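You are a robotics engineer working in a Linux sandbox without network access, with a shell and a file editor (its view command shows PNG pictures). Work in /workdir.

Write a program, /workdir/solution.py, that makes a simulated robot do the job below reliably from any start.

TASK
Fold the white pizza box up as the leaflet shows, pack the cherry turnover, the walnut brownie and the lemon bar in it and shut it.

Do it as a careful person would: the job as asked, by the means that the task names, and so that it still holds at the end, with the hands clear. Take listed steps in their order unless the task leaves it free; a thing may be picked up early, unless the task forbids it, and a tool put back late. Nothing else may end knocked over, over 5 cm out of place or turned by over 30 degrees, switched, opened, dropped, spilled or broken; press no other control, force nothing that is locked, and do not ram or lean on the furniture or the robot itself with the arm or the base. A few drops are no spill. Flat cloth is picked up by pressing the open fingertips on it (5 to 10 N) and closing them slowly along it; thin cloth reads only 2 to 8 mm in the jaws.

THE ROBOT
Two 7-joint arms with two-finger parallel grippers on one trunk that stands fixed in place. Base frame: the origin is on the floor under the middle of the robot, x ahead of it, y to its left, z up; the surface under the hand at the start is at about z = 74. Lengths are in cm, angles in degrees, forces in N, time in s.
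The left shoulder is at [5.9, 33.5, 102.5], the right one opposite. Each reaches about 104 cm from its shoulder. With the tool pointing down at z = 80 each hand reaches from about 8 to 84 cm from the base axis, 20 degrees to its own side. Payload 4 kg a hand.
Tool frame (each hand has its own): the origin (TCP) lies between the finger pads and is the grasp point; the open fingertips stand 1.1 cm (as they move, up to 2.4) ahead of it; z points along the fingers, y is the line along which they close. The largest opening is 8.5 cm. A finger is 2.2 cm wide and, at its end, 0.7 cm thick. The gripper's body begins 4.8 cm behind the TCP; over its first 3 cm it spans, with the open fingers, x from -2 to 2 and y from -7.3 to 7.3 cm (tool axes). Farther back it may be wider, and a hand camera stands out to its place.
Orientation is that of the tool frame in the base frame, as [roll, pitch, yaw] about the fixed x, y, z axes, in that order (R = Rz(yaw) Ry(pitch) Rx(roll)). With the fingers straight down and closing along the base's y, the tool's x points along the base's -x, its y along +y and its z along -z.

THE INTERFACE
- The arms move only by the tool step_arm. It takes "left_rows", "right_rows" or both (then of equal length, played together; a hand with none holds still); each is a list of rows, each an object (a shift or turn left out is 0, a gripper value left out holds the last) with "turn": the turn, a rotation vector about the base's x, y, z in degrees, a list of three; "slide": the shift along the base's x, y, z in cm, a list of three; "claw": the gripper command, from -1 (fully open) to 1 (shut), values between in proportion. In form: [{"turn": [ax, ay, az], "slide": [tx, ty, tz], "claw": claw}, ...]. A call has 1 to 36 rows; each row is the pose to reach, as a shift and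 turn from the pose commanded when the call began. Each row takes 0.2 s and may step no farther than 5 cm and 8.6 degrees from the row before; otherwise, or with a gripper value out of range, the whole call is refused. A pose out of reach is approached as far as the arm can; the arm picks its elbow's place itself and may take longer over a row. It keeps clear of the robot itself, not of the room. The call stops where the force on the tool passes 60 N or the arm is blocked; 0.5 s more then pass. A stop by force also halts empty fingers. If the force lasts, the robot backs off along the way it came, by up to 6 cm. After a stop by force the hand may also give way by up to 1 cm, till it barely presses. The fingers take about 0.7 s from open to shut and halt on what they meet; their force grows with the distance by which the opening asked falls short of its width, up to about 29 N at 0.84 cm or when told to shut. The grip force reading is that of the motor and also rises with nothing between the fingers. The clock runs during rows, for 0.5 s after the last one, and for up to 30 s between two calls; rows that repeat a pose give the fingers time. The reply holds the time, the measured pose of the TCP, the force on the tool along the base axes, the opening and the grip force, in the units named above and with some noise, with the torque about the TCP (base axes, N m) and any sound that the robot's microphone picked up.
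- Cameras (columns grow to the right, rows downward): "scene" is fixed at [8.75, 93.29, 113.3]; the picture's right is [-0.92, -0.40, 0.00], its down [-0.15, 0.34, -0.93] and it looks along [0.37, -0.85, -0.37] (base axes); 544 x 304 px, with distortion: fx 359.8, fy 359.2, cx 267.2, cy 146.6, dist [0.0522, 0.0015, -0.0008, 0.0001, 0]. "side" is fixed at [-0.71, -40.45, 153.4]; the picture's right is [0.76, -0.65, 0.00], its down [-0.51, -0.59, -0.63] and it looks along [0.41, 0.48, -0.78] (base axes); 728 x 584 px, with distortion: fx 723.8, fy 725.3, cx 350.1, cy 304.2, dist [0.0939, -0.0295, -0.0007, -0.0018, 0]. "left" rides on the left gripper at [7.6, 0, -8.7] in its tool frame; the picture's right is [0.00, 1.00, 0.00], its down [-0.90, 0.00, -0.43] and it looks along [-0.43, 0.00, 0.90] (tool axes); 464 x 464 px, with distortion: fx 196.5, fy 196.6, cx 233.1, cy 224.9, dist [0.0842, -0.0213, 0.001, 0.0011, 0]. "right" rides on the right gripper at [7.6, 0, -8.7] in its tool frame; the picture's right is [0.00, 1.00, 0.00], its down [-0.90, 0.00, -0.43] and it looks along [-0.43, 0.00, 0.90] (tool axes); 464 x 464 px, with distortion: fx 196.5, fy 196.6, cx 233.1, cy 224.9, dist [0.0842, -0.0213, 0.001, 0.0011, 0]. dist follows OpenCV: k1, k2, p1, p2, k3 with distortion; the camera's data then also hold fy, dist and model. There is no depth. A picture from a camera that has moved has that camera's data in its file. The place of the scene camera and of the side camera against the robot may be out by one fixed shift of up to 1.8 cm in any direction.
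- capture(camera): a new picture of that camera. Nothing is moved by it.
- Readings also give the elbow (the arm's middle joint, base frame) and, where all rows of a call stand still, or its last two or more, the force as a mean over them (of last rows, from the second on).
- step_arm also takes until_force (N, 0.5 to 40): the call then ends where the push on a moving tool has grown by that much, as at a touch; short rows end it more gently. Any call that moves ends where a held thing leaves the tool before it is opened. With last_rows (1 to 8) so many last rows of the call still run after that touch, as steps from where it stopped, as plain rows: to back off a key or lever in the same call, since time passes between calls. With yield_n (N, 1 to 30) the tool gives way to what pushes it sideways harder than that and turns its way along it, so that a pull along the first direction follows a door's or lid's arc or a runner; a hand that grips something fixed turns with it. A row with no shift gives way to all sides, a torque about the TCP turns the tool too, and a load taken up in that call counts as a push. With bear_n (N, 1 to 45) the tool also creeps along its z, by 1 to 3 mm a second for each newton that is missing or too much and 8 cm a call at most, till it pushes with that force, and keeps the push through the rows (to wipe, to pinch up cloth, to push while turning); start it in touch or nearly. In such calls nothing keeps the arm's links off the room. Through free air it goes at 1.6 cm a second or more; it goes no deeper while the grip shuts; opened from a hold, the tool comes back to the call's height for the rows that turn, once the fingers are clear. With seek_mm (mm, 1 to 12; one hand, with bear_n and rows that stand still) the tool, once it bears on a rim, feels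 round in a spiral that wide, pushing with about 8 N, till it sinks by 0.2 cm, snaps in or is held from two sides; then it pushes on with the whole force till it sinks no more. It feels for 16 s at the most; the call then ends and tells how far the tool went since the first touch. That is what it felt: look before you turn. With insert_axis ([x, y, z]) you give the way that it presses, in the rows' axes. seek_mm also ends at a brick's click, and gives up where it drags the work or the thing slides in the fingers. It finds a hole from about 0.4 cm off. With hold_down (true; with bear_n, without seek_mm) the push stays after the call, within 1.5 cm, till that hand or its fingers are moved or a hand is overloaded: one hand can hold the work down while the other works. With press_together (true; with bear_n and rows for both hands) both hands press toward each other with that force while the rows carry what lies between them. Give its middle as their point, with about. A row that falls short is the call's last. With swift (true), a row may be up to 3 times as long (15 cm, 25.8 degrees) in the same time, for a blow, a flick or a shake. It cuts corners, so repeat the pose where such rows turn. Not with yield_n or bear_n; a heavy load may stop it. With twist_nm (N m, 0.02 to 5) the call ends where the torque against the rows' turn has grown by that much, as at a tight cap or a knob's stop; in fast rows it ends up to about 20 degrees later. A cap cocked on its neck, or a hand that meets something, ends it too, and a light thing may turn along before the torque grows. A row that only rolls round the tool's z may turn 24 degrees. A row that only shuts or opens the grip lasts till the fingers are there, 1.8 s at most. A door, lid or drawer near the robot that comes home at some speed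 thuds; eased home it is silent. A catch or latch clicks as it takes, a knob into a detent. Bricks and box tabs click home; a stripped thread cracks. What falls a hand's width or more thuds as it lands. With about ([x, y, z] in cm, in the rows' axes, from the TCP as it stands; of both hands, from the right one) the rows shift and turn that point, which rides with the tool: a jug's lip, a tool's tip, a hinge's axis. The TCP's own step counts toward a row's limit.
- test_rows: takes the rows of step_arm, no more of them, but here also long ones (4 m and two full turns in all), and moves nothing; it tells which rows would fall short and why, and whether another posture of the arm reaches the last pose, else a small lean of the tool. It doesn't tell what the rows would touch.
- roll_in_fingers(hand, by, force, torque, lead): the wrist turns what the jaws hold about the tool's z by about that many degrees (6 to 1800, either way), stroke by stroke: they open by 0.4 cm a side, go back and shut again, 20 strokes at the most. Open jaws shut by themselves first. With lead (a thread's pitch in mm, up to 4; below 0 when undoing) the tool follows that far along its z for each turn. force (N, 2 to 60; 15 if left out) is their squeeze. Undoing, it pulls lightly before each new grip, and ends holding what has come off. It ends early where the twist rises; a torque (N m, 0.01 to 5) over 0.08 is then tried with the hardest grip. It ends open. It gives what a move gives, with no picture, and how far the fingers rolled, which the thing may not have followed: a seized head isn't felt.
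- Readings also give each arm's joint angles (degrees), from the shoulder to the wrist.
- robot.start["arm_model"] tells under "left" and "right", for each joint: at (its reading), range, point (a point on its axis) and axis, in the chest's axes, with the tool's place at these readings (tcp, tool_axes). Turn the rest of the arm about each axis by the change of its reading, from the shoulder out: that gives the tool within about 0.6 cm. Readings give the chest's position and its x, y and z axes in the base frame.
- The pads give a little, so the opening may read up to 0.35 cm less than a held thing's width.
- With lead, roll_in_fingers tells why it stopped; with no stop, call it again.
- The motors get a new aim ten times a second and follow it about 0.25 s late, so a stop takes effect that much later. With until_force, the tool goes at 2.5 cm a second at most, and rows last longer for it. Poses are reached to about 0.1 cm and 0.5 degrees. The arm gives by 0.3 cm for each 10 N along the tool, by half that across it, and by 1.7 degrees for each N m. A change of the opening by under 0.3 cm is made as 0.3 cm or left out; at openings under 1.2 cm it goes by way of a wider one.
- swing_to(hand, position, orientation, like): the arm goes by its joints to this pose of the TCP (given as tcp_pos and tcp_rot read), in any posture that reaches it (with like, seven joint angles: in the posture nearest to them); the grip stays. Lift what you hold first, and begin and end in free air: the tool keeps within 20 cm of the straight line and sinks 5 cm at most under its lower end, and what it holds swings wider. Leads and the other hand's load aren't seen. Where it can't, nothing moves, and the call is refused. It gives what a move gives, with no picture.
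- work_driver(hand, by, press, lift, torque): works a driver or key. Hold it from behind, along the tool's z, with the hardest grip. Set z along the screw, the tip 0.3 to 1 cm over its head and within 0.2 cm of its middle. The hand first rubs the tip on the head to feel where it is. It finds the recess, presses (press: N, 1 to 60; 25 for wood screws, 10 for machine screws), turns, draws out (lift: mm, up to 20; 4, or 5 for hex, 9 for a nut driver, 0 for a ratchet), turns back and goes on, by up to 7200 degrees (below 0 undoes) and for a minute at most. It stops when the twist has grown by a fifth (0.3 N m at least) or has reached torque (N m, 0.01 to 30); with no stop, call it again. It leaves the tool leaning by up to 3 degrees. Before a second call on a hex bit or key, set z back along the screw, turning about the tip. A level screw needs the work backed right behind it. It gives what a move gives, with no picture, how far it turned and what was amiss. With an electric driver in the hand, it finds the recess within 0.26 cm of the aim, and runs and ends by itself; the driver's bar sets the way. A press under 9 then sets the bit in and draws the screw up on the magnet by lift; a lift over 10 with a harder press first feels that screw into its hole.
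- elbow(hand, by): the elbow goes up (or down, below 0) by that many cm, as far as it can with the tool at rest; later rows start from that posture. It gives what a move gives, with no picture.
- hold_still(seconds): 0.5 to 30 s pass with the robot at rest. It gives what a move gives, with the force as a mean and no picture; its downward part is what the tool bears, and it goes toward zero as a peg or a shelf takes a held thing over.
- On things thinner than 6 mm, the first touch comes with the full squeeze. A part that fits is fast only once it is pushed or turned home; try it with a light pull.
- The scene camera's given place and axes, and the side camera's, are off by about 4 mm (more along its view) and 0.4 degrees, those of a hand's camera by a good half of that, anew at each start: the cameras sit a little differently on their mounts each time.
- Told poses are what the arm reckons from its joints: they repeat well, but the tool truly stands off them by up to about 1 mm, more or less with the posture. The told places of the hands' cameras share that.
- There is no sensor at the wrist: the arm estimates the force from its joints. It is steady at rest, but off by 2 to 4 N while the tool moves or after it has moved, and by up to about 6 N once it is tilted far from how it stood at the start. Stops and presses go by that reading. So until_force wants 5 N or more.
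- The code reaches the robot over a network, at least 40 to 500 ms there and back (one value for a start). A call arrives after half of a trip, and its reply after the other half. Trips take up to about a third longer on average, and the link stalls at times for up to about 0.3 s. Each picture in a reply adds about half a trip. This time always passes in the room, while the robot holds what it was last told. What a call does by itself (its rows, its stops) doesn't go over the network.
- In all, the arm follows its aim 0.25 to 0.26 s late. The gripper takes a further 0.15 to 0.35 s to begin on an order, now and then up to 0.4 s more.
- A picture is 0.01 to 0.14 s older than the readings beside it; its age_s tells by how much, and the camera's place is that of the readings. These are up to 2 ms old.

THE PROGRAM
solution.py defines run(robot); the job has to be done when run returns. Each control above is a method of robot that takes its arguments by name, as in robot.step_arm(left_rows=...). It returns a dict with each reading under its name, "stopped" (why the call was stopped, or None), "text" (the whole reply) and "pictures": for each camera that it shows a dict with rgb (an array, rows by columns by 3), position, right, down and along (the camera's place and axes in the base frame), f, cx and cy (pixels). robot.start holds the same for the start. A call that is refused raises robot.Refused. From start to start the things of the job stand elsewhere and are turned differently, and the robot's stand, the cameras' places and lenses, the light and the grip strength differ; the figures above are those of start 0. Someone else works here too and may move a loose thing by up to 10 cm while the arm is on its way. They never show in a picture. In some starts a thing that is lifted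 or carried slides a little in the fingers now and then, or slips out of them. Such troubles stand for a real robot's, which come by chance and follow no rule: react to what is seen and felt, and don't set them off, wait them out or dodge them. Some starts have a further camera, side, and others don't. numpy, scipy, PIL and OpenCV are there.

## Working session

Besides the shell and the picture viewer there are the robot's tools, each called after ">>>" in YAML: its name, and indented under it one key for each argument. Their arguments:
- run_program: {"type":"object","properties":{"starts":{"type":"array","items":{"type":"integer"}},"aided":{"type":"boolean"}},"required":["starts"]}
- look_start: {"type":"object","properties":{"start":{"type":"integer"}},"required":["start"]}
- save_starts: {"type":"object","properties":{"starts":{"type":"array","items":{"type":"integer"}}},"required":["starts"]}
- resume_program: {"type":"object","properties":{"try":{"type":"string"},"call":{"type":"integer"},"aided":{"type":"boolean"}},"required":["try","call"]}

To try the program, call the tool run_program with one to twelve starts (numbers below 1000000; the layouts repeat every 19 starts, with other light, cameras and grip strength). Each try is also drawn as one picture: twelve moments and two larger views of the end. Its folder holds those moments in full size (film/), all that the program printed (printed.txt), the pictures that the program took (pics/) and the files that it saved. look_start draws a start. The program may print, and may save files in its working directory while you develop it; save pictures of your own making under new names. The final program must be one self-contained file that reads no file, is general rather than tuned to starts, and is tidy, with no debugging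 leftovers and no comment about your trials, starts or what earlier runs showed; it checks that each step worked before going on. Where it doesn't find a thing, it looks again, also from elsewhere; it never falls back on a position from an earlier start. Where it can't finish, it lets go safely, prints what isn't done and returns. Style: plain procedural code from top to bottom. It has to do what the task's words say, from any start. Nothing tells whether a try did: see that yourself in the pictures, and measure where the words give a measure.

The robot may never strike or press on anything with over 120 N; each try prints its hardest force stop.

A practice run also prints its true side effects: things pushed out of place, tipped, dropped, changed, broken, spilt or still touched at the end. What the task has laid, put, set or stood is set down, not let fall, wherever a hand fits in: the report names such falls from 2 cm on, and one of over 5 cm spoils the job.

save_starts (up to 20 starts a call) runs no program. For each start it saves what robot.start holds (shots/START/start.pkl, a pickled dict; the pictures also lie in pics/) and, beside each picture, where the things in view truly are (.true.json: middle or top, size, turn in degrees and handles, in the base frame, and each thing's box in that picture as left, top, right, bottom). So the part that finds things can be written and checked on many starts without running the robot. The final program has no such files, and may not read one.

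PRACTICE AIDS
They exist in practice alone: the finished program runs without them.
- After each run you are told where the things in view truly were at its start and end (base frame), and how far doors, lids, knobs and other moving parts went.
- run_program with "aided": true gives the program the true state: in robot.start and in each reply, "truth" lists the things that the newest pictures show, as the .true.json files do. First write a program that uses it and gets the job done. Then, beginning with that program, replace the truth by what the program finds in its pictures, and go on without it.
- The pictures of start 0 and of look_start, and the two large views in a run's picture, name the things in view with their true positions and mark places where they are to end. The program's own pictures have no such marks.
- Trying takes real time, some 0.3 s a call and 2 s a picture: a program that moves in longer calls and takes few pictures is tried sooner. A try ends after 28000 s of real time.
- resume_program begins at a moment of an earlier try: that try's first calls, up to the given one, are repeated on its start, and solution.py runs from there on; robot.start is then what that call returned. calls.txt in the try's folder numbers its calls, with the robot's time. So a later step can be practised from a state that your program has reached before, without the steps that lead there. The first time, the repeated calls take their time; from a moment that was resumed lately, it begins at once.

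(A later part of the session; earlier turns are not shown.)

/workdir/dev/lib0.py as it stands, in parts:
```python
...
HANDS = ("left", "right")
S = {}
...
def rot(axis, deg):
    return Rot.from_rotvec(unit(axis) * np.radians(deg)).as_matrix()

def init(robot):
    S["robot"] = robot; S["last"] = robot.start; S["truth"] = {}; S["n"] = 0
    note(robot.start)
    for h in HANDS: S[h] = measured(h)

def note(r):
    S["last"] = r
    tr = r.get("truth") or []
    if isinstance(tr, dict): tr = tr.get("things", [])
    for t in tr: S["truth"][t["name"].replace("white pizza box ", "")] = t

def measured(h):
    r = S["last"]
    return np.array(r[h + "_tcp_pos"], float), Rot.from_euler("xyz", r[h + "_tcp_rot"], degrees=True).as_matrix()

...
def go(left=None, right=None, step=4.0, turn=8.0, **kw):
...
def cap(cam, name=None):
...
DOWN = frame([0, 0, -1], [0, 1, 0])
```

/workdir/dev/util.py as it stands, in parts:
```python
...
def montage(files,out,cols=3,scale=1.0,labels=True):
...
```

View /workdir/dev/a.png

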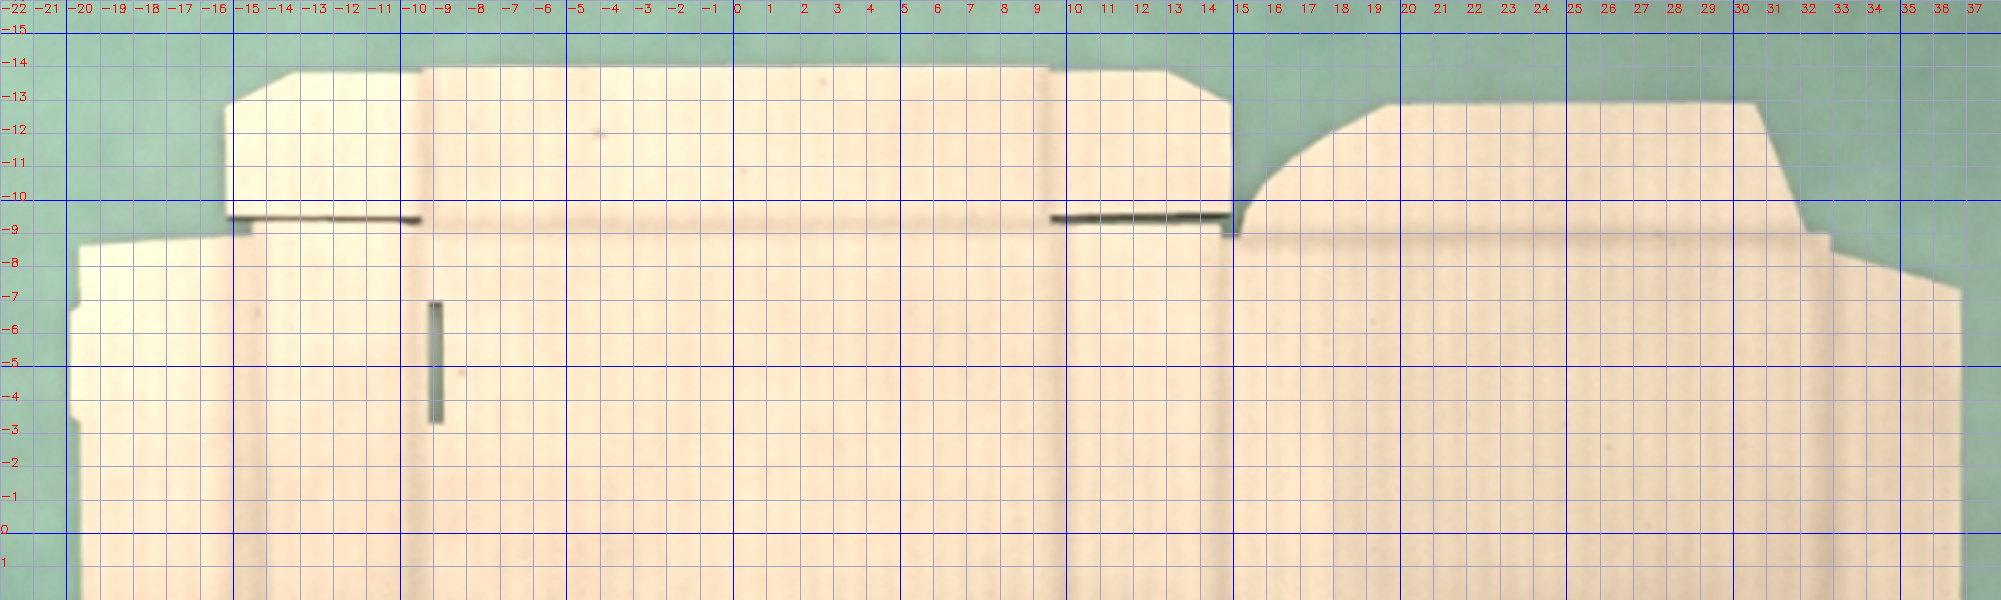

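```bash
cd /workdir; cat > dev/e2.py <<'E'
def show(tag):
    r = S["last"]
    print(tag, "t", r["time_s"], "L", r["left_tcp_pos"], r["left_force"], "R", r["right_tcp_pos"], r["right_force"])
def angles(cam="scene"):
    cap(cam)
    b = S["truth"]["white pizza box"]
    print("   box", b["centre"], b["yaw"], b["tilt"], {n: t["now"] for n, t in S["truth"].items() if "now" in t and abs(t["now"]) > 0.5})

def run(robot):
    init(robot)
    b = S["truth"]["white pizza box"]; c = np.array([b["centre"][0], b["centre"][1], 74.0]); B = rot([0,0,1], b["yaw"])
    def W(p, R, claw=1, tip=2.4): return (c + B @ np.array(p, float) - tip * (B @ R)[:, 2], B @ R, claw)
    RL = rot([1,0,0], -25) @ DOWN
    RR = DOWN
    go(left=[W([2,7,6], RL)], right=[W([-16,-4,6], RR)])
    go(right=[W([-16,-4,0.8], RR)])
    go(right=[W([-16,-4,-0.5], RR)], step=0.1, until_force=5); show("table"); print(S["last"]["text"][:300])
    r = robot.hold_still(seconds=0.5); note(r); show("still")
    zt = S["right"][0][2]
    go(right=[W([-16,-4,1], RR)])
    go(left=[W([2,7,1], RL)])
    go(left=[S["left"]]*4, bear_n=20, hold_down=True); show("hold"); print(S["last"]["text"][:300])
    cap("side"); cap("right"); cap("left")
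    go(right=[W([-16,-4,0.1], RR)])
    go(right=[W([-14.5,-4,0.1], RR)], step=0.1, until_force=6); show("edge")
    r = robot.hold_still(seconds=0.5); note(r); show("still")
    p = B.T @ (S["right"][0] - c); print(p)
    rad = -p[0] - 1.1 - 9.15
    for a in (5, 10, 20):
        A = np.radians(a)
        go(right=[W([-9.15 - 1.1 - rad*np.cos(A), -4, 0.1 + rad*np.sin(A)], RR)], step=0.15); show(a); angles()
    for x in (-12, -10.3):
        go(right=[W([x - 1.1, -4, 1.8], RR)], step=0.4); show(x); angles()
    go(right=[W([-9.3 - 1.1, -4, 3.0], RR)], step=0.4); show(x); angles()
    go(right=[W([-14, -4, 3.0], RR)], step=1); show("back"); angles()
    note(robot.hold_still(seconds=10)); angles()
    go(right=[W([-8 - 1.1, -4, 3.0], RR)], step=0.6); show("over"); angles()
    go(right=[W([-14, -4, 3.0], RR)], step=1); show("back"); angles()
    go(right=[W([-6.5 - 1.1, -4, 3.0], RR)], step=0.6); show("over"); angles()
    go(right=[W([-14, -4, 3.0], RR)], step=1); show("back"); angles()
    note(robot.hold_still(seconds=20)); angles("side")
E
cat dev/lib0.py dev/e2.py > solution.py
```

```text
(no output)
```

>>> run_program:
  starts: [4]
  aided: true

```text
start 4: the program ran to its end; ended at 67 s after 39 calls; force stops 0; side effects: pie box is still touched; picture: runs/003_start4/film.png
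truly, at the start (base frame, cm): white pizza box middle [50.2, 8.8, 74.1], turned 9.0 degrees; cherry turnover middle [58.8, -22.2, 75.0], turned 87.0 degrees; white pizza box inside top [50.2, 9.0, 74.3], turned 9.0 degrees; walnut brownie middle [32.9, -33.4, 74.9], turned 89.0 degrees; lemon bar middle [41.3, -23.5, 75.0], turned -123.0 degrees; white pizza box right side middle [61.6, 10.7, 74.1], turned to 0.0 degrees (shut 90.0, open 0.0); white pizza box back wall middle [48.3, 20.7, 74.1], turned to -0.0 degrees (shut 90.0, open 0.0); white pizza box right back ear middle [59.7, 22.5, 74.1], turned to 0.0 degrees (shut 90.0, open 0.0); box leaflet middle [76.5, 15.7, 87.3], turned -86.0 degrees; white pizza box front wall middle [52.1, -3.1, 74.1], turned to -0.0 degrees (shut 90.0, open 0.0); white pizza box left side middle [38.8, 7.0, 74.1], turned to 0.0 degrees (shut 90.0, open 0.0); white pizza box right front ear middle [63.6, -1.4, 74.1], turned to -0.0 degrees (shut 90.0, open 0.0); white pizza box wall top middle [52.6, -5.8, 74.1], turned to -0.0 degrees (shut 90.0, open 0.0); white pizza box left back ear middle [36.9, 18.8, 74.1], turned to 0.0 degrees (shut 90.0, open 0.0); white pizza box inner wall middle [53.0, -8.5, 74.1], turned to 0.0 degrees (shut 90.0, open 0.0); white pizza box left front ear middle [40.8, -5.1, 74.1], turned to -0.0 degrees (shut 90.0, open 0.0)
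truly, at the end (base frame, cm): white pizza box middle [50.6, 8.5, 74.1], turned 10.0 degrees; cherry turnover middle [58.8, -22.2, 75.0], turned 87.0 degrees; white pizza box inside top [50.6, 8.7, 74.3], turned 10.0 degrees; walnut brownie middle [32.9, -33.4, 74.9], turned 89.0 degrees; lemon bar middle [41.3, -23.5, 75.0], turned -123.0 degrees; white pizza box back wall middle [48.6, 20.4, 74.1], turned to 0.1 degrees (shut 90.0, open 0.0); white pizza box left side middle [39.2, 6.6, 74.2], turned to 1.2 degrees (shut 90.0, open 0.0); white pizza box left front ear middle [41.3, -5.5, 74.2], turned to -0.0 degrees (shut 90.0, open 0.0); white pizza box right back ear middle [60.0, 22.3, 74.2], turned to 0.1 degrees (shut 90.0, open 0.0); white pizza box right side middle [62.1, 10.5, 74.2], turned to 0.1 degrees (shut 90.0, open 0.0); white pizza box left back ear middle [37.3, 18.5, 74.2], turned to 0.1 degrees (shut 90.0, open 0.0); white pizza box lid middle [46.7, 31.8, 74.2], turned to -0.1 degrees (shut 90.0, open 0.0); white pizza box front wall middle [52.7, -3.4, 74.2], turned to 0.0 degrees (shut 90.0, open 0.0); white pizza box right lid wing middle [57.1, 33.9, 74.2], turned to -0.0 degrees (shut 90.0, open 0.0); white pizza box wall top middle [53.1, -6.1, 74.2], turned to -0.0 degrees (shut 90.0, open 0.0); white pizza box inner wall middle [53.6, -8.7, 74.2], turned to -0.0 degrees (shut 90.0, open 0.0)
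truly, parts that move: white pizza box right side turns from 90 (shut) to 0 (open) degrees: 0 at the start, 0 to 0.1 on the way, 0.1 at the end; white pizza box back wall turns from 90 (shut) to 0 (open) degrees: -0 at the start, -0 to 0.1 on the way, 0.1 at the end; white pizza box right back ear turns from 90 (shut) to 0 (open) degrees: 0 at the start, 0 to 0.1 on the way, 0.1 at the end; white pizza box front wall turns from 90 (shut) to 0 (open) degrees: -0 at the start, -0 to -0 on the way, 0 at the end; white pizza box left side turns from 90 (shut) to 0 (open) degrees: 0 at the start, 0 to 2.3 on the way, 1.2 at the end; white pizza box right front ear turns from 90 (shut) to 0 (open) degrees: -0 at the start, -0 to -0 on the way, -0 at the end; white pizza box wall top turns from 90 (shut) to 0 (open) degrees: -0 at the start, -0 to -0 on the way, -0 at the end; white pizza box left back ear turns from 90 (shut) to 0 (open) degrees: 0 at the start, 0 to 0.1 on the way, 0.1 at the end
eft_finger_force: 22.2
left_joint angles: [-23.0, 44.9, -41.3, 107.8, 8.1, 28.0, 157.1]
left_elbow: [32.8, 45.09, 132.6]
righ
still t 7.5 L [50.96, 17.02, 82.18] [1.9, 0.3, -1.5] R [34.98, 2.36, 76.37] [-0.1, -1.5, 0.9]
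hold t 10.6 L [51.05, 16.58, 76.5] [-1.9, 6.4, 18.1] R [35.01, 2.38, 77.42] [1.0, 0.2, -0.3]
time_s: 10.6
left_tcp_pos: [51.05, 16.58, 76.5]
left_tcp_rot: [-155.0, 0.3, -171.0]
left_force: [-1.9, 6.4, 18.1]
left_mean force: [-0.28, 4.06, 10.1]
left_still pressing with: 20
left_wrist_torque: [-0.17, 0.49, -0.07]
left_gripper_width: 0.0
left_finger_force: 22.5
left_joint angles: [-20.7, 51.9,
edge t 15.2 L [51.24, 16.46, 76.49] [0.1, 4.7, 19.5] R [36.28, 2.46, 76.53] [-4.4, -1.6, 1.9]
still t 16.3 L [51.25, 16.46, 76.49] [0.2, 4.9, 19.5] R [36.29, 2.46, 76.53] [-4.0, -1.8, 1.9]
[-14.74  -4.08   2.53]
5 t 17.5 L [51.26, 16.45, 76.49] [0.5, 4.7, 19.7] R [36.29, 2.57, 76.82] [-2.3, -1.0, 0.0]
   box [50.6, 8.6, 74.1] 10.0 0 {'left side': 2.3}
10 t 18.7 L [51.27, 16.44, 76.49] [0.7, 4.3, 19.2] R [36.54, 2.6, 77.27] [1.1, -0.8, -0.2]
   box [50.6, 8.6, 74.1] 10.0 0 {'left side': 1.2}
20 t 20.6 L [51.28, 16.44, 76.49] [0.5, 4.5, 19.5] R [36.74, 2.66, 78.02] [0.5, -0.7, -0.5]
   box [50.6, 8.6, 74.1] 10.0 0 {'left side': 1.2}
-12 t 22.1 L [51.28, 16.44, 76.49] [0.7, 4.5, 19.4] R [38.09, 2.93, 78.16] [0.6, -0.7, 0.0]
   box [50.6, 8.6, 74.1] 10.0 0 {'left side': 1.2}
-10.3 t 23.7 L [51.28, 16.43, 76.49] [0.6, 4.5, 19.6] R [39.78, 3.15, 78.14] [0.8, -0.7, 0.5]
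   box [50.6, 8.6, 74.1] 10.0 0 {'left side': 1.2}
-10.3 t 25.2 L [51.28, 16.43, 76.49] [0.6, 4.6, 19.7] R [40.79, 3.31, 79.42] [1.1, -0.2, 1.5]
   box [50.6, 8.6, 74.1] 10.0 0 {'left side': 1.2}
back t 26.6 L [51.28, 16.43, 76.49] [0.7, 4.3, 19.4] R [37.16, 2.78, 79.42] [0.9, -1.3, 0.1]
   box [50.6, 8.6, 74.1] 10.0 0 {'left side': 1.2}
   box [50.6, 8.6, 74.1] 10.0 0 {'left side': 1.2}
over t 39.8 L [51.3, 16.41, 76.49] [0.7, 4.0, 19.5] R [42.1, 3.5, 79.33] [-0.3, -0.4, -0.5]
   box [50.6, 8.6, 74.1] 10.0 0 {'left side': 1.2}
back t 41.4 L [51.3, 16.41, 76.49] [0.9, 3.7, 19.3] R [37.2, 2.77, 79.43] [1.4, -0.3, 0.9]
   box [50.6, 8.6, 74.1] 10.0 0 {'left side': 1.2}
over t 44.3 L [51.3, 16.41, 76.49] [0.9, 3.7, 19.3] R [43.5, 3.72, 79.35] [-1.5, 0.9, 0.2]
   box [50.6, 8.6, 74.1] 10.0 0 {'left side': 1.2}
back t 46.3 L [51.3, 16.4, 76.49] [1.1, 3.8, 19.4] R [37.2, 2.77, 79.43] [1.1, 0.9, -1.1]
   box [50.6, 8.5, 74.1] 10.0 0 {'left side': 1.2}
   box [50.6, 8.5, 74.1] 10.0 0 {'left side': 1.2}
```

```bash
cd /workdir/dev; ls ../runs/003_start4/pics | grep png | tr '\n' ' '; python -c "
from util import *
f=sorted(glob.glob('../runs/003_start4/pics/*.png'))
s=[x for x in f if 'side' in x]; r=[x for x in f if 'right' in x]; l=[x for x in f if 'left' in x]
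montage([cv2.imread(s[1])[150:500,150:500],cv2.resize(cv2.imread(r[1]),(350,350)),cv2.resize(cv2.imread(l[1]),(350,350))],'a.png',3,1.6)"
```

```text
000_left.png 000_right.png 000_scene.png 000_side.png 009_side.png 010_right.png 011_left.png 018_scene.png 020_scene.png 022_scene.png 024_scene.png 026_scene.png 028_scene.png 030_scene.png 033_scene.png 035_scene.png 037_scene.png 039_scene.png 041_scene.png 044_side.png 
```

View /workdir/dev/a.png

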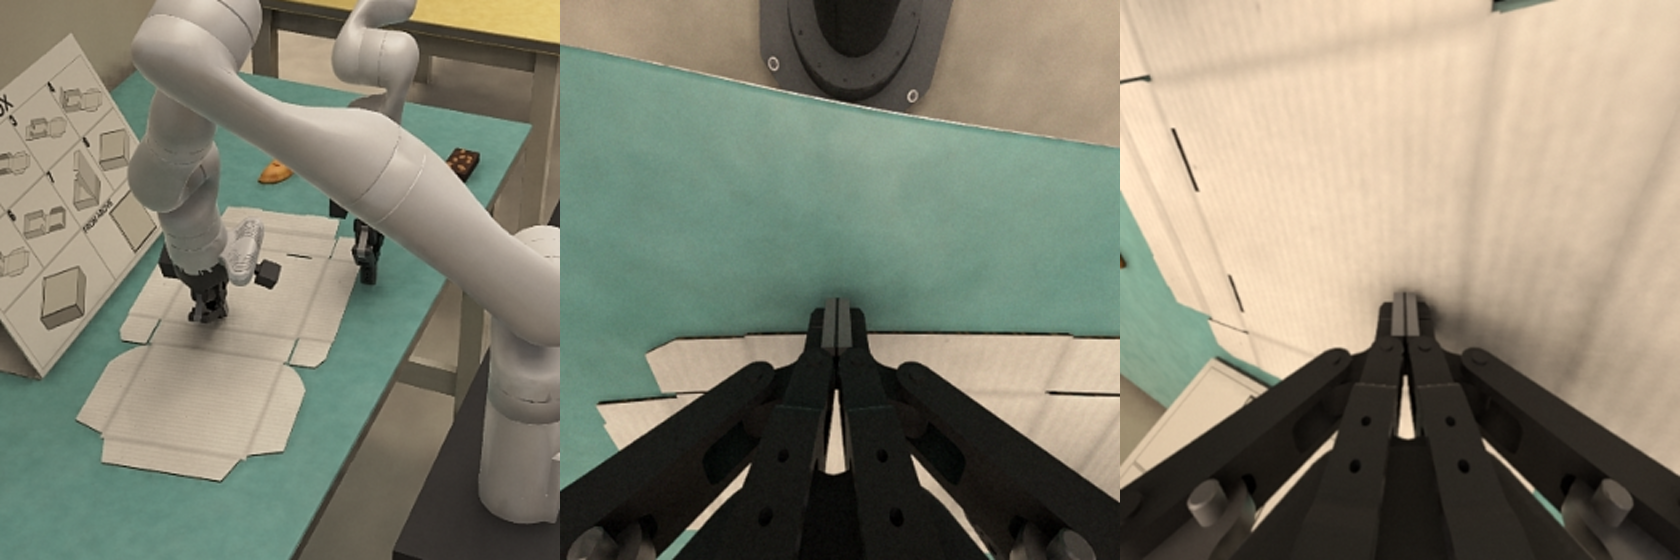

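```bash
cd /workdir; cat >> dev/lib0.py <<'E'

def show(tag):
    r = S["last"]
    c, B = S["box"]
    out = []
    for h in HANDS:
        p, R = measured(h)
        out.append("%s %s F%s" % (h[0], B.T @ (p + 2.4 * R[:, 2] - c), np.round(B.T @ np.array(r[h + "_force"]), 1)))
    print(tag, *out)

def angles(cam="scene"):
    cap(cam)
    b = S["truth"]["white pizza box"]
    c, B = S["box"]
    print("   box", B.T @ (np.array(b["centre"]) - c), b["yaw"], b["tilt"], {n: t["now"] for n, t in S["truth"].items() if "now" in t and abs(t["now"]) > 0.5})

def setbox():
    b = S["truth"]["white pizza box"]
    yaw = b["yaw"]
    S["box"] = np.array([b["centre"][0], b["centre"][1], 74.0]), rot([0,0,1], yaw)

def W(p, R, claw=1, tip=2.4):
    c, B = S["box"]
    return (c + B @ np.array(p, float) - tip * (B @ R)[:, 2], B @ R, claw)
E
cat > dev/e2.py <<'E'
def run(robot):
    init(robot); setbox()
    RL = rot([0,1,0], 15) @ DOWN
    RR = DOWN
    go(left=[W([2,1,6], RL, -1, 1.1)], right=[W([-16,-3,6], RR)])
    go(left=[W([2,1,1], RL, -1, 1.1)], right=[W([-16,-3,0.5], RR)])
    go(left=[S["left"]]*4, bear_n=30, hold_down=True); show("hold")
    go(right=[W([-16,-3,0.03], RR)]); show("low")
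    go(right=[W([-14.5,-3,0.03], RR)], step=0.1, until_force=7); show("edge")
    c, B = S["box"]
    p = B.T @ (S["right"][0] - c)
    rad = -p[0] - 1.1 - 9.15 - 0.2
    for a in (4, 10, 20):
        A = np.radians(a)
        go(right=[W([-9.15 - 1.1 - rad*np.cos(A), -3, 0.03 + rad*np.sin(A)], RR)], step=0.2); show(a); angles()
    if S["truth"]["left side"]["now"] < 10: return
    for x in (-12, -10.3):
        go(right=[W([x - 1.1, -3, 1.0], RR)], step=0.4); show(x); angles()
    go(right=[W([-9.3 - 1.1, -3, 3.0], RR)], step=0.4); show(x); angles()
    go(right=[W([-14, -3, 3.0], RR)], step=1); show("back"); angles()
    note(robot.hold_still(seconds=10)); angles()
    go(right=[W([-8 - 1.1, -3, 3.0], RR)], step=0.6); show("over"); angles()
    go(right=[W([-14, -3, 3.0], RR)], step=1); show("back"); angles()
    go(right=[W([-6.5 - 1.1, -3, 3.0], RR)], step=0.6); show("over"); angles()
    go(right=[W([-14, -3, 3.0], RR)], step=1); show("back"); angles()
    note(robot.hold_still(seconds=20)); angles("side")
E
cat dev/lib0.py dev/e2.py > solution.py
```

```text
(no output)
```

>>> run_program:
  starts: [4]
  aided: true

```text
start 4: the program ran to its end; ended at 14 s after 11 calls; force stops 0; side effects: pie box is still touched; picture: runs/004_start4/film.png
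truly, at the start (base frame, cm): white pizza box middle [50.2, 8.8, 74.1], turned 9.0 degrees; cherry turnover middle [58.8, -22.2, 75.0], turned 87.0 degrees; white pizza box inside top [50.2, 9.0, 74.3], turned 9.0 degrees; walnut brownie middle [32.9, -33.4, 74.9], turned 89.0 degrees; lemon bar middle [41.3, -23.5, 75.0], turned -123.0 degrees; white pizza box right side middle [61.6, 10.7, 74.1], turned to 0.0 degrees (shut 90.0, open 0.0); white pizza box back wall middle [48.3, 20.7, 74.1], turned to -0.0 degrees (shut 90.0, open 0.0); white pizza box right back ear middle [59.7, 22.5, 74.1], turned to 0.0 degrees (shut 90.0, open 0.0); box leaflet middle [76.5, 15.7, 87.3], turned -86.0 degrees; white pizza box front wall middle [52.1, -3.1, 74.1], turned to -0.0 degrees (shut 90.0, open 0.0); white pizza box left side middle [38.8, 7.0, 74.1], turned to 0.0 degrees (shut 90.0, open 0.0); white pizza box right front ear middle [63.6, -1.4, 74.1], turned to -0.0 degrees (shut 90.0, open 0.0); white pizza box wall top middle [52.6, -5.8, 74.1], turned to -0.0 degrees (shut 90.0, open 0.0); white pizza box left back ear middle [36.9, 18.8, 74.1], turned to 0.0 degrees (shut 90.0, open 0.0); white pizza box inner wall middle [53.0, -8.5, 74.1], turned to 0.0 degrees (shut 90.0, open 0.0); white pizza box left front ear middle [40.8, -5.1, 74.1], turned to -0.0 degrees (shut 90.0, open 0.0)
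truly, at the end (base frame, cm): white pizza box middle [50.2, 8.8, 74.1], turned 9.0 degrees; cherry turnover middle [58.8, -22.2, 75.0], turned 87.0 degrees; white pizza box inside top [50.2, 9.0, 74.3], turned 9.0 degrees; walnut brownie middle [32.9, -33.4, 74.9], turned 89.0 degrees; lemon bar middle [41.3, -23.5, 75.0], turned -123.0 degrees; white pizza box left side middle [38.8, 7.0, 74.2], turned to 0.9 degrees (shut 90.0, open 0.0); white pizza box right side middle [61.6, 10.7, 74.1], turned to 0.1 degrees (shut 90.0, open 0.0); white pizza box left front ear middle [40.8, -5.1, 74.2], turned to -0.0 degrees (shut 90.0, open 0.0); white pizza box back wall middle [48.3, 20.7, 74.1], turned to 0.1 degrees (shut 90.0, open 0.0); white pizza box front wall middle [52.2, -3.1, 74.1], turned to 0.0 degrees (shut 90.0, open 0.0); white pizza box right back ear middle [59.7, 22.5, 74.1], turned to 0.1 degrees (shut 90.0, open 0.0); white pizza box left back ear middle [36.9, 18.8, 74.2], turned to 0.0 degrees (shut 90.0, open 0.0); white pizza box wall top middle [52.6, -5.8, 74.2], turned to -0.0 degrees (shut 90.0, open 0.0); white pizza box right front ear middle [63.6, -1.4, 74.2], turned to 0.0 degrees (shut 90.0, open 0.0); white pizza box inner wall middle [53.0, -8.5, 74.2], turned to -0.0 degrees (shut 90.0, open 0.0); white pizza box lid middle [46.4, 32.1, 74.2], turned to -0.1 degrees (shut 90.0, open 0.0)
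truly, parts that move: white pizza box right side turns from 90 (shut) to 0 (open) degrees: 0 at the start, 0 to 0.1 on the way, 0.1 at the end; white pizza box back wall turns from 90 (shut) to 0 (open) degrees: -0 at the start, -0 to 0.1 on the way, 0.1 at the end; white pizza box right back ear turns from 90 (shut) to 0 (open) degrees: 0 at the start, 0 to 0.1 on the way, 0.1 at the end; white pizza box front wall turns from 90 (shut) to 0 (open) degrees: -0 at the start, -0 to -0 on the way, 0 at the end; white pizza box left side turns from 90 (shut) to 0 (open) degrees: 0 at the start, 0 to 1 on the way, 0.9 at the end; white pizza box right front ear turns from 90 (shut) to 0 (open) degrees: -0 at the start, -0 to -0 on the way, 0 at the end; white pizza box wall top turns from 90 (shut) to 0 (open) degrees: -0 at the start, -0 to -0 on the way, -0 at the end; white pizza box left back ear turns from 90 (shut) to 0 (open) degrees: 0 at the start, 0 to 0 on the way, 0 at the end
hold l [ 1.53  0.96 -0.8 ] F[-0.6  5.3 28. ] r [-16.05  -3.03   0.53] F[ 0.8 -0.5 -0.6]
low l [ 1.54  0.94 -0.81] F[-0.9  4.7 31.8] r [-16.05  -3.04   0.  ] F[ 1.  -0.6 -0.4]
STOP stopped in row 15 (right hand): the force on the tool changed by as much as was asked; the commanded pose now lies on the row's line, as far along as the tool got
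edge l [ 1.54  0.94 -0.81] F[-0.9  4.6 31.6] r [-15.16  -3.     0.09] F[-0.2 -1.7  0. ]
4 l [ 1.54  0.94 -0.81] F[-0.9  4.6 31.5] r [-15.13  -3.     0.21] F[-3.9 -1.7 -0.2]
   box [0.  0.  0.1] 9.0 0 {'left side': 1.0}
10 l [ 1.55  0.92 -0.81] F[-0.8  4.7 31.5] r [-14.79  -3.01   0.81] F[ 0.4 -0.7 -0.5]
   box [0.  0.  0.1] 9.0 0 {'left side': 0.9}
20 l [ 1.55  0.92 -0.81] F[-0.8  4.6 31.5] r [-14.56  -2.99   1.63] F[ 0.8 -0.6  0.7]
   box [0.  0.  0.1] 9.0 0 {'left side': 0.9}
```

```bash
cd /workdir; cat > dev/e2.py <<'E'
def force(h):
    return S["box"][1].T @ np.array(S["last"][h + "_force"])
def attempt(R, claw, tip, x0, y, want, z0=0.02):
    go(right=[W([x0 - 1, y, 2.0], R, claw, tip)]); go(right=[W([x0 - 0.3, y, z0], R, claw, tip)], step=0.7)
    f0 = force("right")[0]; x = x0 - 0.1
    for k in range(9):
        go(right=[W([x, y, z0], R, claw, tip)]); 
        if f0 - force("right")[0] > want: break
        x += 0.07
    show("pre %.2f" % x)
    for z in (0.15, 0.3, 0.7):
        go(right=[W([x + 0.1 * z, y, z0 + z], R, claw, tip)], step=0.08); show(z); angles()
    if S["truth"]["left side"]["now"] > 5: return x
    go(right=[W([x0 - 1, y, 2.0], R, claw, tip)])

def run(robot):
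    init(robot); setbox()
    RL = rot([0,1,0], 15) @ DOWN
    go(left=[W([4,1,6], RL, -1, 1.1)], right=[W([-16,-3,6], DOWN)])
    go(left=[W([4,1,1], RL, -1, 1.1)])
    go(left=[S["left"]]*4, bear_n=35, hold_down=True); show("hold")
    x = attempt(DOWN, 1, 2.4, -15.1, -3, 9)
    RY = rot([0,0,1], 90) @ DOWN
    go(right=[W([-17,-3,3], RY)])
    x = attempt(RY, 1, 2.4, -14.75, -3, 9)
E
cat dev/lib0.py dev/e2.py > solution.py
```

```text
(no output)
```

>>> run_program:
  starts: [4]
  aided: true

```text
start 4: the program ran to its end; ended at 37 s after 39 calls; force stops 0; side effects: pie box is still touched; picture: runs/005_start4/film.png
truly, at the start (base frame, cm): white pizza box middle [50.2, 8.8, 74.1], turned 9.0 degrees; cherry turnover middle [58.8, -22.2, 75.0], turned 87.0 degrees; white pizza box inside top [50.2, 9.0, 74.3], turned 9.0 degrees; walnut brownie middle [32.9, -33.4, 74.9], turned 89.0 degrees; lemon bar middle [41.3, -23.5, 75.0], turned -123.0 degrees; white pizza box right side middle [61.6, 10.7, 74.1], turned to 0.0 degrees (shut 90.0, open 0.0); white pizza box back wall middle [48.3, 20.7, 74.1], turned to -0.0 degrees (shut 90.0, open 0.0); white pizza box right back ear middle [59.7, 22.5, 74.1], turned to 0.0 degrees (shut 90.0, open 0.0); box leaflet middle [76.5, 15.7, 87.3], turned -86.0 degrees; white pizza box front wall middle [52.1, -3.1, 74.1], turned to -0.0 degrees (shut 90.0, open 0.0); white pizza box left side middle [38.8, 7.0, 74.1], turned to 0.0 degrees (shut 90.0, open 0.0); white pizza box right front ear middle [63.6, -1.4, 74.1], turned to -0.0 degrees (shut 90.0, open 0.0); white pizza box wall top middle [52.6, -5.8, 74.1], turned to -0.0 degrees (shut 90.0, open 0.0); white pizza box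 left back ear middle [36.9, 18.8, 74.1], turned to 0.0 degrees (shut 90.0, open 0.0); white pizza box inner wall middle [53.0, -8.5, 74.1], turned to 0.0 degrees (shut 90.0, open 0.0); white pizza box left front ear middle [40.8, -5.1, 74.1], turned to -0.0 degrees (shut 90.0, open 0.0)
truly, at the end (base frame, cm): white pizza box middle [50.3, 8.8, 74.1], turned 9.0 degrees; cherry turnover middle [58.8, -22.2, 75.0], turned 87.0 degrees; white pizza box inside top [50.2, 8.9, 74.3], turned 9.0 degrees; walnut brownie middle [32.9, -33.4, 74.9], turned 89.0 degrees; lemon bar middle [41.3, -23.5, 75.0], turned -123.0 degrees; white pizza box left side middle [38.9, 6.9, 74.2], turned to 0.5 degrees (shut 90.0, open 0.0); white pizza box right side middle [61.7, 10.6, 74.1], turned to 0.1 degrees (shut 90.0, open 0.0); white pizza box left front ear middle [40.8, -5.2, 74.2], turned to -0.0 degrees (shut 90.0, open 0.0); white pizza box back wall middle [48.3, 20.7, 74.1], turned to 0.1 degrees (shut 90.0, open 0.0); white pizza box right back ear middle [59.7, 22.5, 74.2], turned to 0.1 degrees (shut 90.0, open 0.0); white pizza box front wall middle [52.2, -3.1, 74.2], turned to 0.0 degrees (shut 90.0, open 0.0); white pizza box right front ear middle [63.6, -1.4, 74.2], turned to 0.0 degrees (shut 90.0, open 0.0); white pizza box left back ear middle [36.9, 18.8, 74.2], turned to 0.1 degrees (shut 90.0, open 0.0); white pizza box wall top middle [52.7, -5.8, 74.2], turned to -0.0 degrees (shut 90.0, open 0.0); white pizza box inner wall middle [53.1, -8.5, 74.2], turned to -0.0 degrees (shut 90.0, open 0.0); box leaflet middle [76.5, 15.7, 87.3], turned -86.0 degrees
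truly, parts that move: white pizza box right side turns from 90 (shut) to 0 (open) degrees: 0 at the start, 0 to 0.1 on the way, 0.1 at the end; white pizza box back wall turns from 90 (shut) to 0 (open) degrees: -0 at the start, -0 to 0.1 on the way, 0.1 at the end; white pizza box right back ear turns from 90 (shut) to 0 (open) degrees: 0 at the start, 0 to 0.1 on the way, 0.1 at the end; white pizza box front wall turns from 90 (shut) to 0 (open) degrees: -0 at the start, -0 to -0 on the way, 0 at the end; white pizza box left side turns from 90 (shut) to 0 (open) degrees: 0 at the start, 0 to 5.7 on the way, 0.5 at the end; white pizza box right front ear turns from 90 (shut) to 0 (open) degrees: -0 at the start, -0 to -0 on the way, 0 at the end; white pizza box wall top turns from 90 (shut) to 0 (open) degrees: -0 at the start, -0 to -0 on the way, -0 at the end; white pizza box left back ear turns from 90 (shut) to 0 (open) degrees: 0 at the start, 0 to 0.1 on the way, 0.1 at the end
hold l [ 3.59  0.97 -0.79] F[-1.2  5.7 31.3] r [-16.12  -3.04   6.01] F[ 0.5  0.3 -0.2]
pre -14.57 l [ 3.61  0.95 -0.8 ] F[ 0.2  4.7 34. ] r [-15.11  -3.05  -0.01] F[-6.8 -2.3  1.9]
0.15 l [ 3.62  0.95 -0.8 ] F[ 0.3  4.6 33.8] r [-15.1   -3.05   0.02] F[-7.9 -1.2  0.7]
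   box [0.  0.  0.1] 9.0 0 {}
0.3 l [ 3.62  0.95 -0.8 ] F[ 0.3  4.7 33.8] r [-15.1   -3.06   0.22] F[-7.4 -1.4 -0.8]
   box [0.  0.  0.1] 9.0 0 {'left side': 2.6}
0.7 l [ 3.63  0.94 -0.8 ] F[ 0.5  4.6 33.6] r [-15.07  -3.05   0.48] F[-6.8 -3.5 -1.5]
   box [0.  0.  0.1] 9.0 0 {'left side': 5.7}
pre -14.22 l [ 3.65  0.93 -0.81] F[-0.4  5.1 35.9] r [-14.53  -3.05   0.04] F[-3.4 -0.9  0.2]
0.15 l [ 3.65  0.92 -0.81] F[-0.4  5.  35.7] r [-14.52  -3.04   0.09] F[-4.6 -1.6 -0.4]
   box [ 0.1  -0.02  0.1 ] 9.0 0 {'left side': 1.6}
0.3 l [ 3.65  0.92 -0.81] F[-0.4  5.  35.6] r [-14.47  -3.06   0.3 ] F[-5.  -1.9 -0.9]
   box [ 0.1  -0.02  0.1 ] 9.0 0 {'left side': 4.1}
0.7 l [ 3.63  0.92 -0.81] F[-0.4  4.8 35.7] r [-14.16  -3.02   0.76] F[-0.1 -1.2 -0.7]
   box [ 0.1  -0.02  0.1 ] 9.0 0 {}
```

```bash
cd /workdir; python - <<'E'
s=open('dev/lib0.py').read()
s=s.replace('''out.append("%s %s F%s" % (h[0], B.T @ (p + 2.4 * R[:, 2] - c), np.round(B.T @ np.array(r[h + "_force"]), 1)))''',
'''if h in hands: out.append("%s %s F%s dR%s" % (h[0], B.T @ (p + 2.4 * R[:, 2] - c), np.round(B.T @ np.array(r[h + "_force"]), 1), np.round(B.T @ np.degrees(Rot.from_matrix(R @ S[h][1].T).as_rotvec()), 1)))''').replace("def show(tag):","def show(tag, hands=HANDS):")
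s=s.replace('''print("   box", B.T @ (np.array(b["centre"]) - c), b["yaw"], b["tilt"], {n: t["now"] for n, t in S["truth"].items() if "now" in t and abs(t["now"]) > 0.5})''',
'''print("   box", B.T @ (np.array(b["centre"]) - c), b["yaw"], b["tilt"], " ".join("%s=%.0f" % ("".join(w[0] for w in n.split()).upper(), t["now"]) for n, t in sorted(S["truth"].items()) if "now" in t and abs(t["now"]) > 1.5))''')
open('dev/lib0.py','w').write(s)
E
cat > dev/e2.py <<'E'
def run(robot):
    init(robot); setbox(); r_ = ["right"]
    RL = rot([0,1,0], 15) @ DOWN
    RR = rot([0,1,0], -2) @ DOWN
    go(left=[W([4,1,6], RL, -1, 1.1)], right=[W([-16,-3,6], RR)])
    go(left=[W([4,1,1], RL, -1, 1.1)])
    go(left=[S["left"]]*4, bear_n=35, hold_down=True)
    go(right=[W([-15.5,-3,0.02], RR)], step=1.5)
    go(right=[W([-14.35,-3,0.02], RR)], step=0.2); show("pre", r_)
    a0 = 0
    for a in (10, 20, 30, 45):
        go(right=[W([-9.15 - 1.1 - 4.1*np.cos(A), -3, 0.02 + 4.3*np.sin(A)], RR) for A in np.radians(np.linspace(a0, a, 6)[1:])]); show(a, r_); angles(); a0 = a
    if S["truth"]["left side"]["now"] < 10: return
    go(right=[W([-12.4 - 1.1, -3, 2.0], RR)], step=0.4); show("under", r_); angles()
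    go(right=[W([-15, -3, 2.0], RR)], step=0.6); show("back", r_); angles()
    if S["truth"]["left side"]["now"] < 8: return
    go(right=[W([-15.3, -3, 0.1], RR), W([-11.5, -3, 0.1], RR)], step=0.6); show("in", r_); angles()
    go(right=[W([-9.3 - 1.1, -3, 3.0], RR)], step=0.4); show("90", r_); angles()
    go(right=[W([-15, -3, 3.0], RR)], step=1); show("back", r_); angles()
    note(robot.hold_still(seconds=10)); angles()
    go(right=[W([-15, -3, 1.5], RR), W([-12, -3, 1.5], RR), W([-10.5, -3, 3], RR), W([-8 - 1.1, -3, 3.0], RR)], step=0.6); show("over", r_); angles()
    go(right=[W([-15, -3, 3.0], RR)], step=1); show("back", r_); angles()
    go(right=[W([-6.0 - 1.1, -3, 3.0], RR)], step=0.6); show("over", r_); angles()
    go(right=[W([-15, -3, 3.0], RR)], step=1); show("back", r_); angles()
    note(robot.hold_still(seconds=20)); angles("side")
E
cat dev/lib0.py dev/e2.py > solution.py
```

```text
(no output)
```

>>> run_program:
  starts: [4]
  aided: true

```text
start 4: the program ran to its end; ended at 15 s after 13 calls; force stops 0; side effects: pie box is still touched; picture: runs/006_start4/film.png
truly, at the start (base frame, cm): white pizza box middle [50.2, 8.8, 74.1], turned 9.0 degrees; cherry turnover middle [58.8, -22.2, 75.0], turned 87.0 degrees; white pizza box inside top [50.2, 9.0, 74.3], turned 9.0 degrees; walnut brownie middle [32.9, -33.4, 74.9], turned 89.0 degrees; lemon bar middle [41.3, -23.5, 75.0], turned -123.0 degrees; white pizza box right side middle [61.6, 10.7, 74.1], turned to 0.0 degrees (shut 90.0, open 0.0); white pizza box back wall middle [48.3, 20.7, 74.1], turned to -0.0 degrees (shut 90.0, open 0.0); white pizza box right back ear middle [59.7, 22.5, 74.1], turned to 0.0 degrees (shut 90.0, open 0.0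); box leaflet middle [76.5, 15.7, 87.3], turned -86.0 degrees; white pizza box front wall middle [52.1, -3.1, 74.1], turned to -0.0 degrees (shut 90.0, open 0.0); white pizza box left side middle [38.8, 7.0, 74.1], turned to 0.0 degrees (shut 90.0, open 0.0); white pizza box right front ear middle [63.6, -1.4, 74.1], turned to -0.0 degrees (shut 90.0, open 0.0); white pizza box wall top middle [52.6, -5.8, 74.1], turned to -0.0 degrees (shut 90.0, open 0.0); white pizza box left back ear middle [36.9, 18.8, 74.1], turned to 0.0 degrees (shut 90.0, open 0.0); white pizza box inner wall middle [53.0, -8.5, 74.1], turned to 0.0 degrees (shut 90.0, open 0.0); white pizza box left front ear middle [40.8, -5.1, 74.1], turned to -0.0 degrees (shut 90.0, open 0.0)
truly, at the end (base frame, cm): white pizza box middle [50.3, 8.8, 74.1], turned 9.0 degrees; cherry turnover middle [58.8, -22.2, 75.0], turned 87.0 degrees; white pizza box inside top [50.3, 8.9, 74.3], turned 9.0 degrees; walnut brownie middle [32.9, -33.4, 74.9], turned 89.0 degrees; lemon bar middle [41.3, -23.5, 75.0], turned -123.0 degrees; white pizza box left side middle [38.9, 6.9, 74.2], turned to 0.0 degrees (shut 90.0, open 0.0); white pizza box right side middle [61.7, 10.7, 74.1], turned to 0.1 degrees (shut 90.0, open 0.0); white pizza box left front ear middle [40.9, -5.2, 74.2], turned to -0.0 degrees (shut 90.0, open 0.0); white pizza box back wall middle [48.3, 20.7, 74.1], turned to 0.1 degrees (shut 90.0, open 0.0); white pizza box right back ear middle [59.7, 22.5, 74.2], turned to 0.1 degrees (shut 90.0, open 0.0); white pizza box front wall middle [52.3, -3.1, 74.2], turned to 0.0 degrees (shut 90.0, open 0.0); white pizza box right front ear middle [63.7, -1.4, 74.2], turned to 0.0 degrees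 (shut 90.0, open 0.0); white pizza box left back ear middle [36.9, 18.7, 74.2], turned to 0.1 degrees (shut 90.0, open 0.0); white pizza box wall top middle [52.7, -5.8, 74.2], turned to -0.0 degrees (shut 90.0, open 0.0); white pizza box inner wall middle [53.2, -8.5, 74.2], turned to -0.0 degrees (shut 90.0, open 0.0); box leaflet middle [76.5, 15.7, 87.3], turned -86.0 degrees
truly, parts that move: white pizza box right side turns from 90 (shut) to 0 (open) degrees: 0 at the start, 0 to 0.1 on the way, 0.1 at the end; white pizza box back wall turns from 90 (shut) to 0 (open) degrees: -0 at the start, -0 to 0.1 on the way, 0.1 at the end; white pizza box right back ear turns from 90 (shut) to 0 (open) degrees: 0 at the start, 0 to 0.1 on the way, 0.1 at the end; white pizza box front wall turns from 90 (shut) to 0 (open) degrees: -0 at the start, -0 to -0 on the way, 0 at the end; white pizza box left side turns from 90 (shut) to 0 (open) degrees: 0 at the start, 0 to 5.2 on the way, 0 at the end; white pizza box right front ear turns from 90 (shut) to 0 (open) degrees: -0 at the start, -0 to -0 on the way, 0 at the end; white pizza box wall top turns from 90 (shut) to 0 (open) degrees: -0 at the start, -0 to -0 on the way, -0 at the end; white pizza box left back ear turns from 90 (shut) to 0 (open) degrees: 0 at the start, 0 to 0.1 on the way, 0.1 at the end
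pre r [-15.13  -3.05   0.05] F[-10.8  -2.8   3.6] dR[-0.3  0.8 -0. ]
10 r [-15.    -3.13   0.49] F[-9.6 -1.7 -1.5] dR[-0.2  0.8  0.2]
   box [ 0.1  -0.02  0.1 ] 9.0 0 LS=5
20 r [-14.16  -3.1    1.48] F[-0.1 -0.4  0.6] dR[ 0.  -0.1  0. ]
   box [ 0.1  -0.02  0.1 ] 9.0 0 
30 r [-13.85  -2.97   2.2 ] F[-0.7 -0.3  0.6] dR[ 0.  -0.2  0. ]
   box [ 0.1  -0.02  0.1 ] 9.0 0 
45 r [-13.17  -3.05   3.08] F[0.  0.2 0.3] dR[ 0.  -0.2  0. ]
   box [ 0.1  -0.02  0.1 ] 9.0 0
```

```bash
cd /workdir; cat > dev/e2.py <<'E'
def run(robot):
    init(robot); setbox(); r_ = ["right"]
    RL = rot([0,1,0], 15) @ DOWN
    RR = rot([0,1,0], -1) @ DOWN
    go(left=[W([4,1,6], RL, -1, 1.1)], right=[W([-16,-3,6], RR)])
    go(left=[W([4,1,1], RL, -1, 1.1)])
    go(left=[S["left"]]*4, bear_n=35, hold_down=True)
    go(right=[W([-15.5,-3,-0.1], RR)], step=1.5); show("low", r_)
    go(right=[W([-14.35,-3,-0.1], RR)], step=0.2); show("pre", r_)
    for z in np.arange(0.4, 2.0, 0.15):
        go(right=[W([-14.35 + z*z/9, -3, z], RR)], step=0.1); show("%.2f" % z, r_); cap("right"); t = S["truth"]["left side"]; print("   ", t["now"], "edge z %.2f" % (4.82*np.sin(np.radians(t["now"]))), S["truth"]["white pizza box"]["tilt"], S["truth"]["left front ear"]["now"])
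        if z > 0.7 and t["now"] < 3: break
E
cat dev/lib0.py dev/e2.py > solution.py
```

```text
(no output)
```

>>> run_program:
  starts: [4]
  aided: true

```text
start 4: the program ran to its end; ended at 18 s after 19 calls; force stops 0; side effects: pie box is still touched; picture: runs/007_start4/film.png
truly, at the start (base frame, cm): white pizza box middle [50.2, 8.8, 74.1], turned 9.0 degrees; cherry turnover middle [58.8, -22.2, 75.0], turned 87.0 degrees; white pizza box inside top [50.2, 9.0, 74.3], turned 9.0 degrees; walnut brownie middle [32.9, -33.4, 74.9], turned 89.0 degrees; lemon bar middle [41.3, -23.5, 75.0], turned -123.0 degrees; white pizza box right side middle [61.6, 10.7, 74.1], turned to 0.0 degrees (shut 90.0, open 0.0); white pizza box back wall middle [48.3, 20.7, 74.1], turned to -0.0 degrees (shut 90.0, open 0.0); white pizza box right back ear middle [59.7, 22.5, 74.1], turned to 0.0 degrees (shut 90.0, open 0.0); box leaflet middle [76.5, 15.7, 87.3], turned -86.0 degrees; white pizza box front wall middle [52.1, -3.1, 74.1], turned to -0.0 degrees (shut 90.0, open 0.0); white pizza box left side middle [38.8, 7.0, 74.1], turned to 0.0 degrees (shut 90.0, open 0.0); white pizza box right front ear middle [63.6, -1.4, 74.1], turned to -0.0 degrees (shut 90.0, open 0.0); white pizza box wall top middle [52.6, -5.8, 74.1], turned to -0.0 degrees (shut 90.0, open 0.0); white pizza box left back ear middle [36.9, 18.8, 74.1], turned to 0.0 degrees (shut 90.0, open 0.0); white pizza box inner wall middle [53.0, -8.5, 74.1], turned to 0.0 degrees (shut 90.0, open 0.0); white pizza box left front ear middle [40.8, -5.1, 74.1], turned to -0.0 degrees (shut 90.0, open 0.0)
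truly, at the end (base frame, cm): white pizza box middle [50.3, 8.8, 74.1], turned 9.0 degrees; cherry turnover middle [58.8, -22.2, 75.0], turned 87.0 degrees; white pizza box inside top [50.3, 8.9, 74.3], turned 9.0 degrees; walnut brownie middle [32.9, -33.4, 74.9], turned 89.0 degrees; lemon bar middle [41.3, -23.5, 75.0], turned -123.0 degrees; white pizza box left side middle [38.9, 6.9, 74.2], turned to 0.0 degrees (shut 90.0, open 0.0); white pizza box right side middle [61.7, 10.7, 74.1], turned to 0.1 degrees (shut 90.0, open 0.0); white pizza box left front ear middle [40.9, -5.2, 74.2], turned to -0.0 degrees (shut 90.0, open 0.0); white pizza box back wall middle [48.3, 20.7, 74.1], turned to 0.1 degrees (shut 90.0, open 0.0); white pizza box right back ear middle [59.7, 22.5, 74.2], turned to 0.1 degrees (shut 90.0, open 0.0); white pizza box front wall middle [52.3, -3.1, 74.2], turned to 0.0 degrees (shut 90.0, open 0.0); white pizza box right front ear middle [63.7, -1.4, 74.2], turned to 0.0 degrees (shut 90.0, open 0.0); white pizza box left back ear middle [36.9, 18.7, 74.2], turned to 0.1 degrees (shut 90.0, open 0.0); white pizza box wall top middle [52.7, -5.8, 74.2], turned to -0.0 degrees (shut 90.0, open 0.0); white pizza box inner wall middle [53.2, -8.5, 74.2], turned to -0.0 degrees (shut 90.0, open 0.0); box leaflet middle [76.5, 15.7, 87.3], turned -86.0 degrees
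truly, parts that move: white pizza box right side turns from 90 (shut) to 0 (open) degrees: 0 at the start, 0 to 0.1 on the way, 0.1 at the end; white pizza box back wall turns from 90 (shut) to 0 (open) degrees: -0 at the start, -0 to 0.1 on the way, 0.1 at the end; white pizza box right back ear turns from 90 (shut) to 0 (open) degrees: 0 at the start, 0 to 0.1 on the way, 0.1 at the end; white pizza box front wall turns from 90 (shut) to 0 (open) degrees: -0 at the start, -0 to -0 on the way, 0 at the end; white pizza box left side turns from 90 (shut) to 0 (open) degrees: 0 at the start, 0 to 9.4 on the way, 0 at the end; white pizza box right front ear turns from 90 (shut) to 0 (open) degrees: -0 at the start, -0 to -0 on the way, 0 at the end; white pizza box wall top turns from 90 (shut) to 0 (open) degrees: -0 at the start, -0 to -0 on the way, -0 at the end; white pizza box left back ear turns from 90 (shut) to 0 (open) degrees: 0 at the start, 0 to 0.1 on the way, 0.1 at the end
low r [-15.46  -2.99   0.01] F[ 0.5 -2.   2.8] dR[-0.1 -0.1 -0.1]
pre r [-15.13  -2.93  -0.01] F[-11.2  -2.2   5.7] dR[-0.2  0.6  0.2]
0.40 r [-15.04  -3.02   0.23] F[-9.6 -2.1 -0.2] dR[-0.3  0.8  0.1]
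    2.6 edge z 0.22 0 -0.0
0.55 r [-15.04  -3.03   0.28] F[-9.6 -2.  -1. ] dR[-0.3  0.8  0.1]
    3.5 edge z 0.29 0 -0.0
0.70 r [-14.99  -3.     0.41] F[-9.6 -1.8 -1.6] dR[-0.3  0.8  0.1]
    5.1 edge z 0.43 0 -0.0
0.85 r [-15.    -3.04   0.51] F[-9.3 -1.8 -1.8] dR[-0.3  0.8  0.1]
    6.5 edge z 0.55 0 -0.0
1.00 r [-14.96  -3.05   0.7 ] F[-9.1 -2.3 -2.5] dR[-0.3  0.8  0.1]
    8.5 edge z 0.71 0 -0.0
1.15 r [-14.93  -3.     0.84] F[-8.6 -1.5 -2. ] dR[-0.3  0.8  0.1]
    9.4 edge z 0.79 0 -0.0
1.30 r [-14.09  -2.97   1.31] F[-0.3 -0.8 -0.3] dR[-0.1  0.1 -0.2]
    0.0 edge z 0.00 0 -0.0
```

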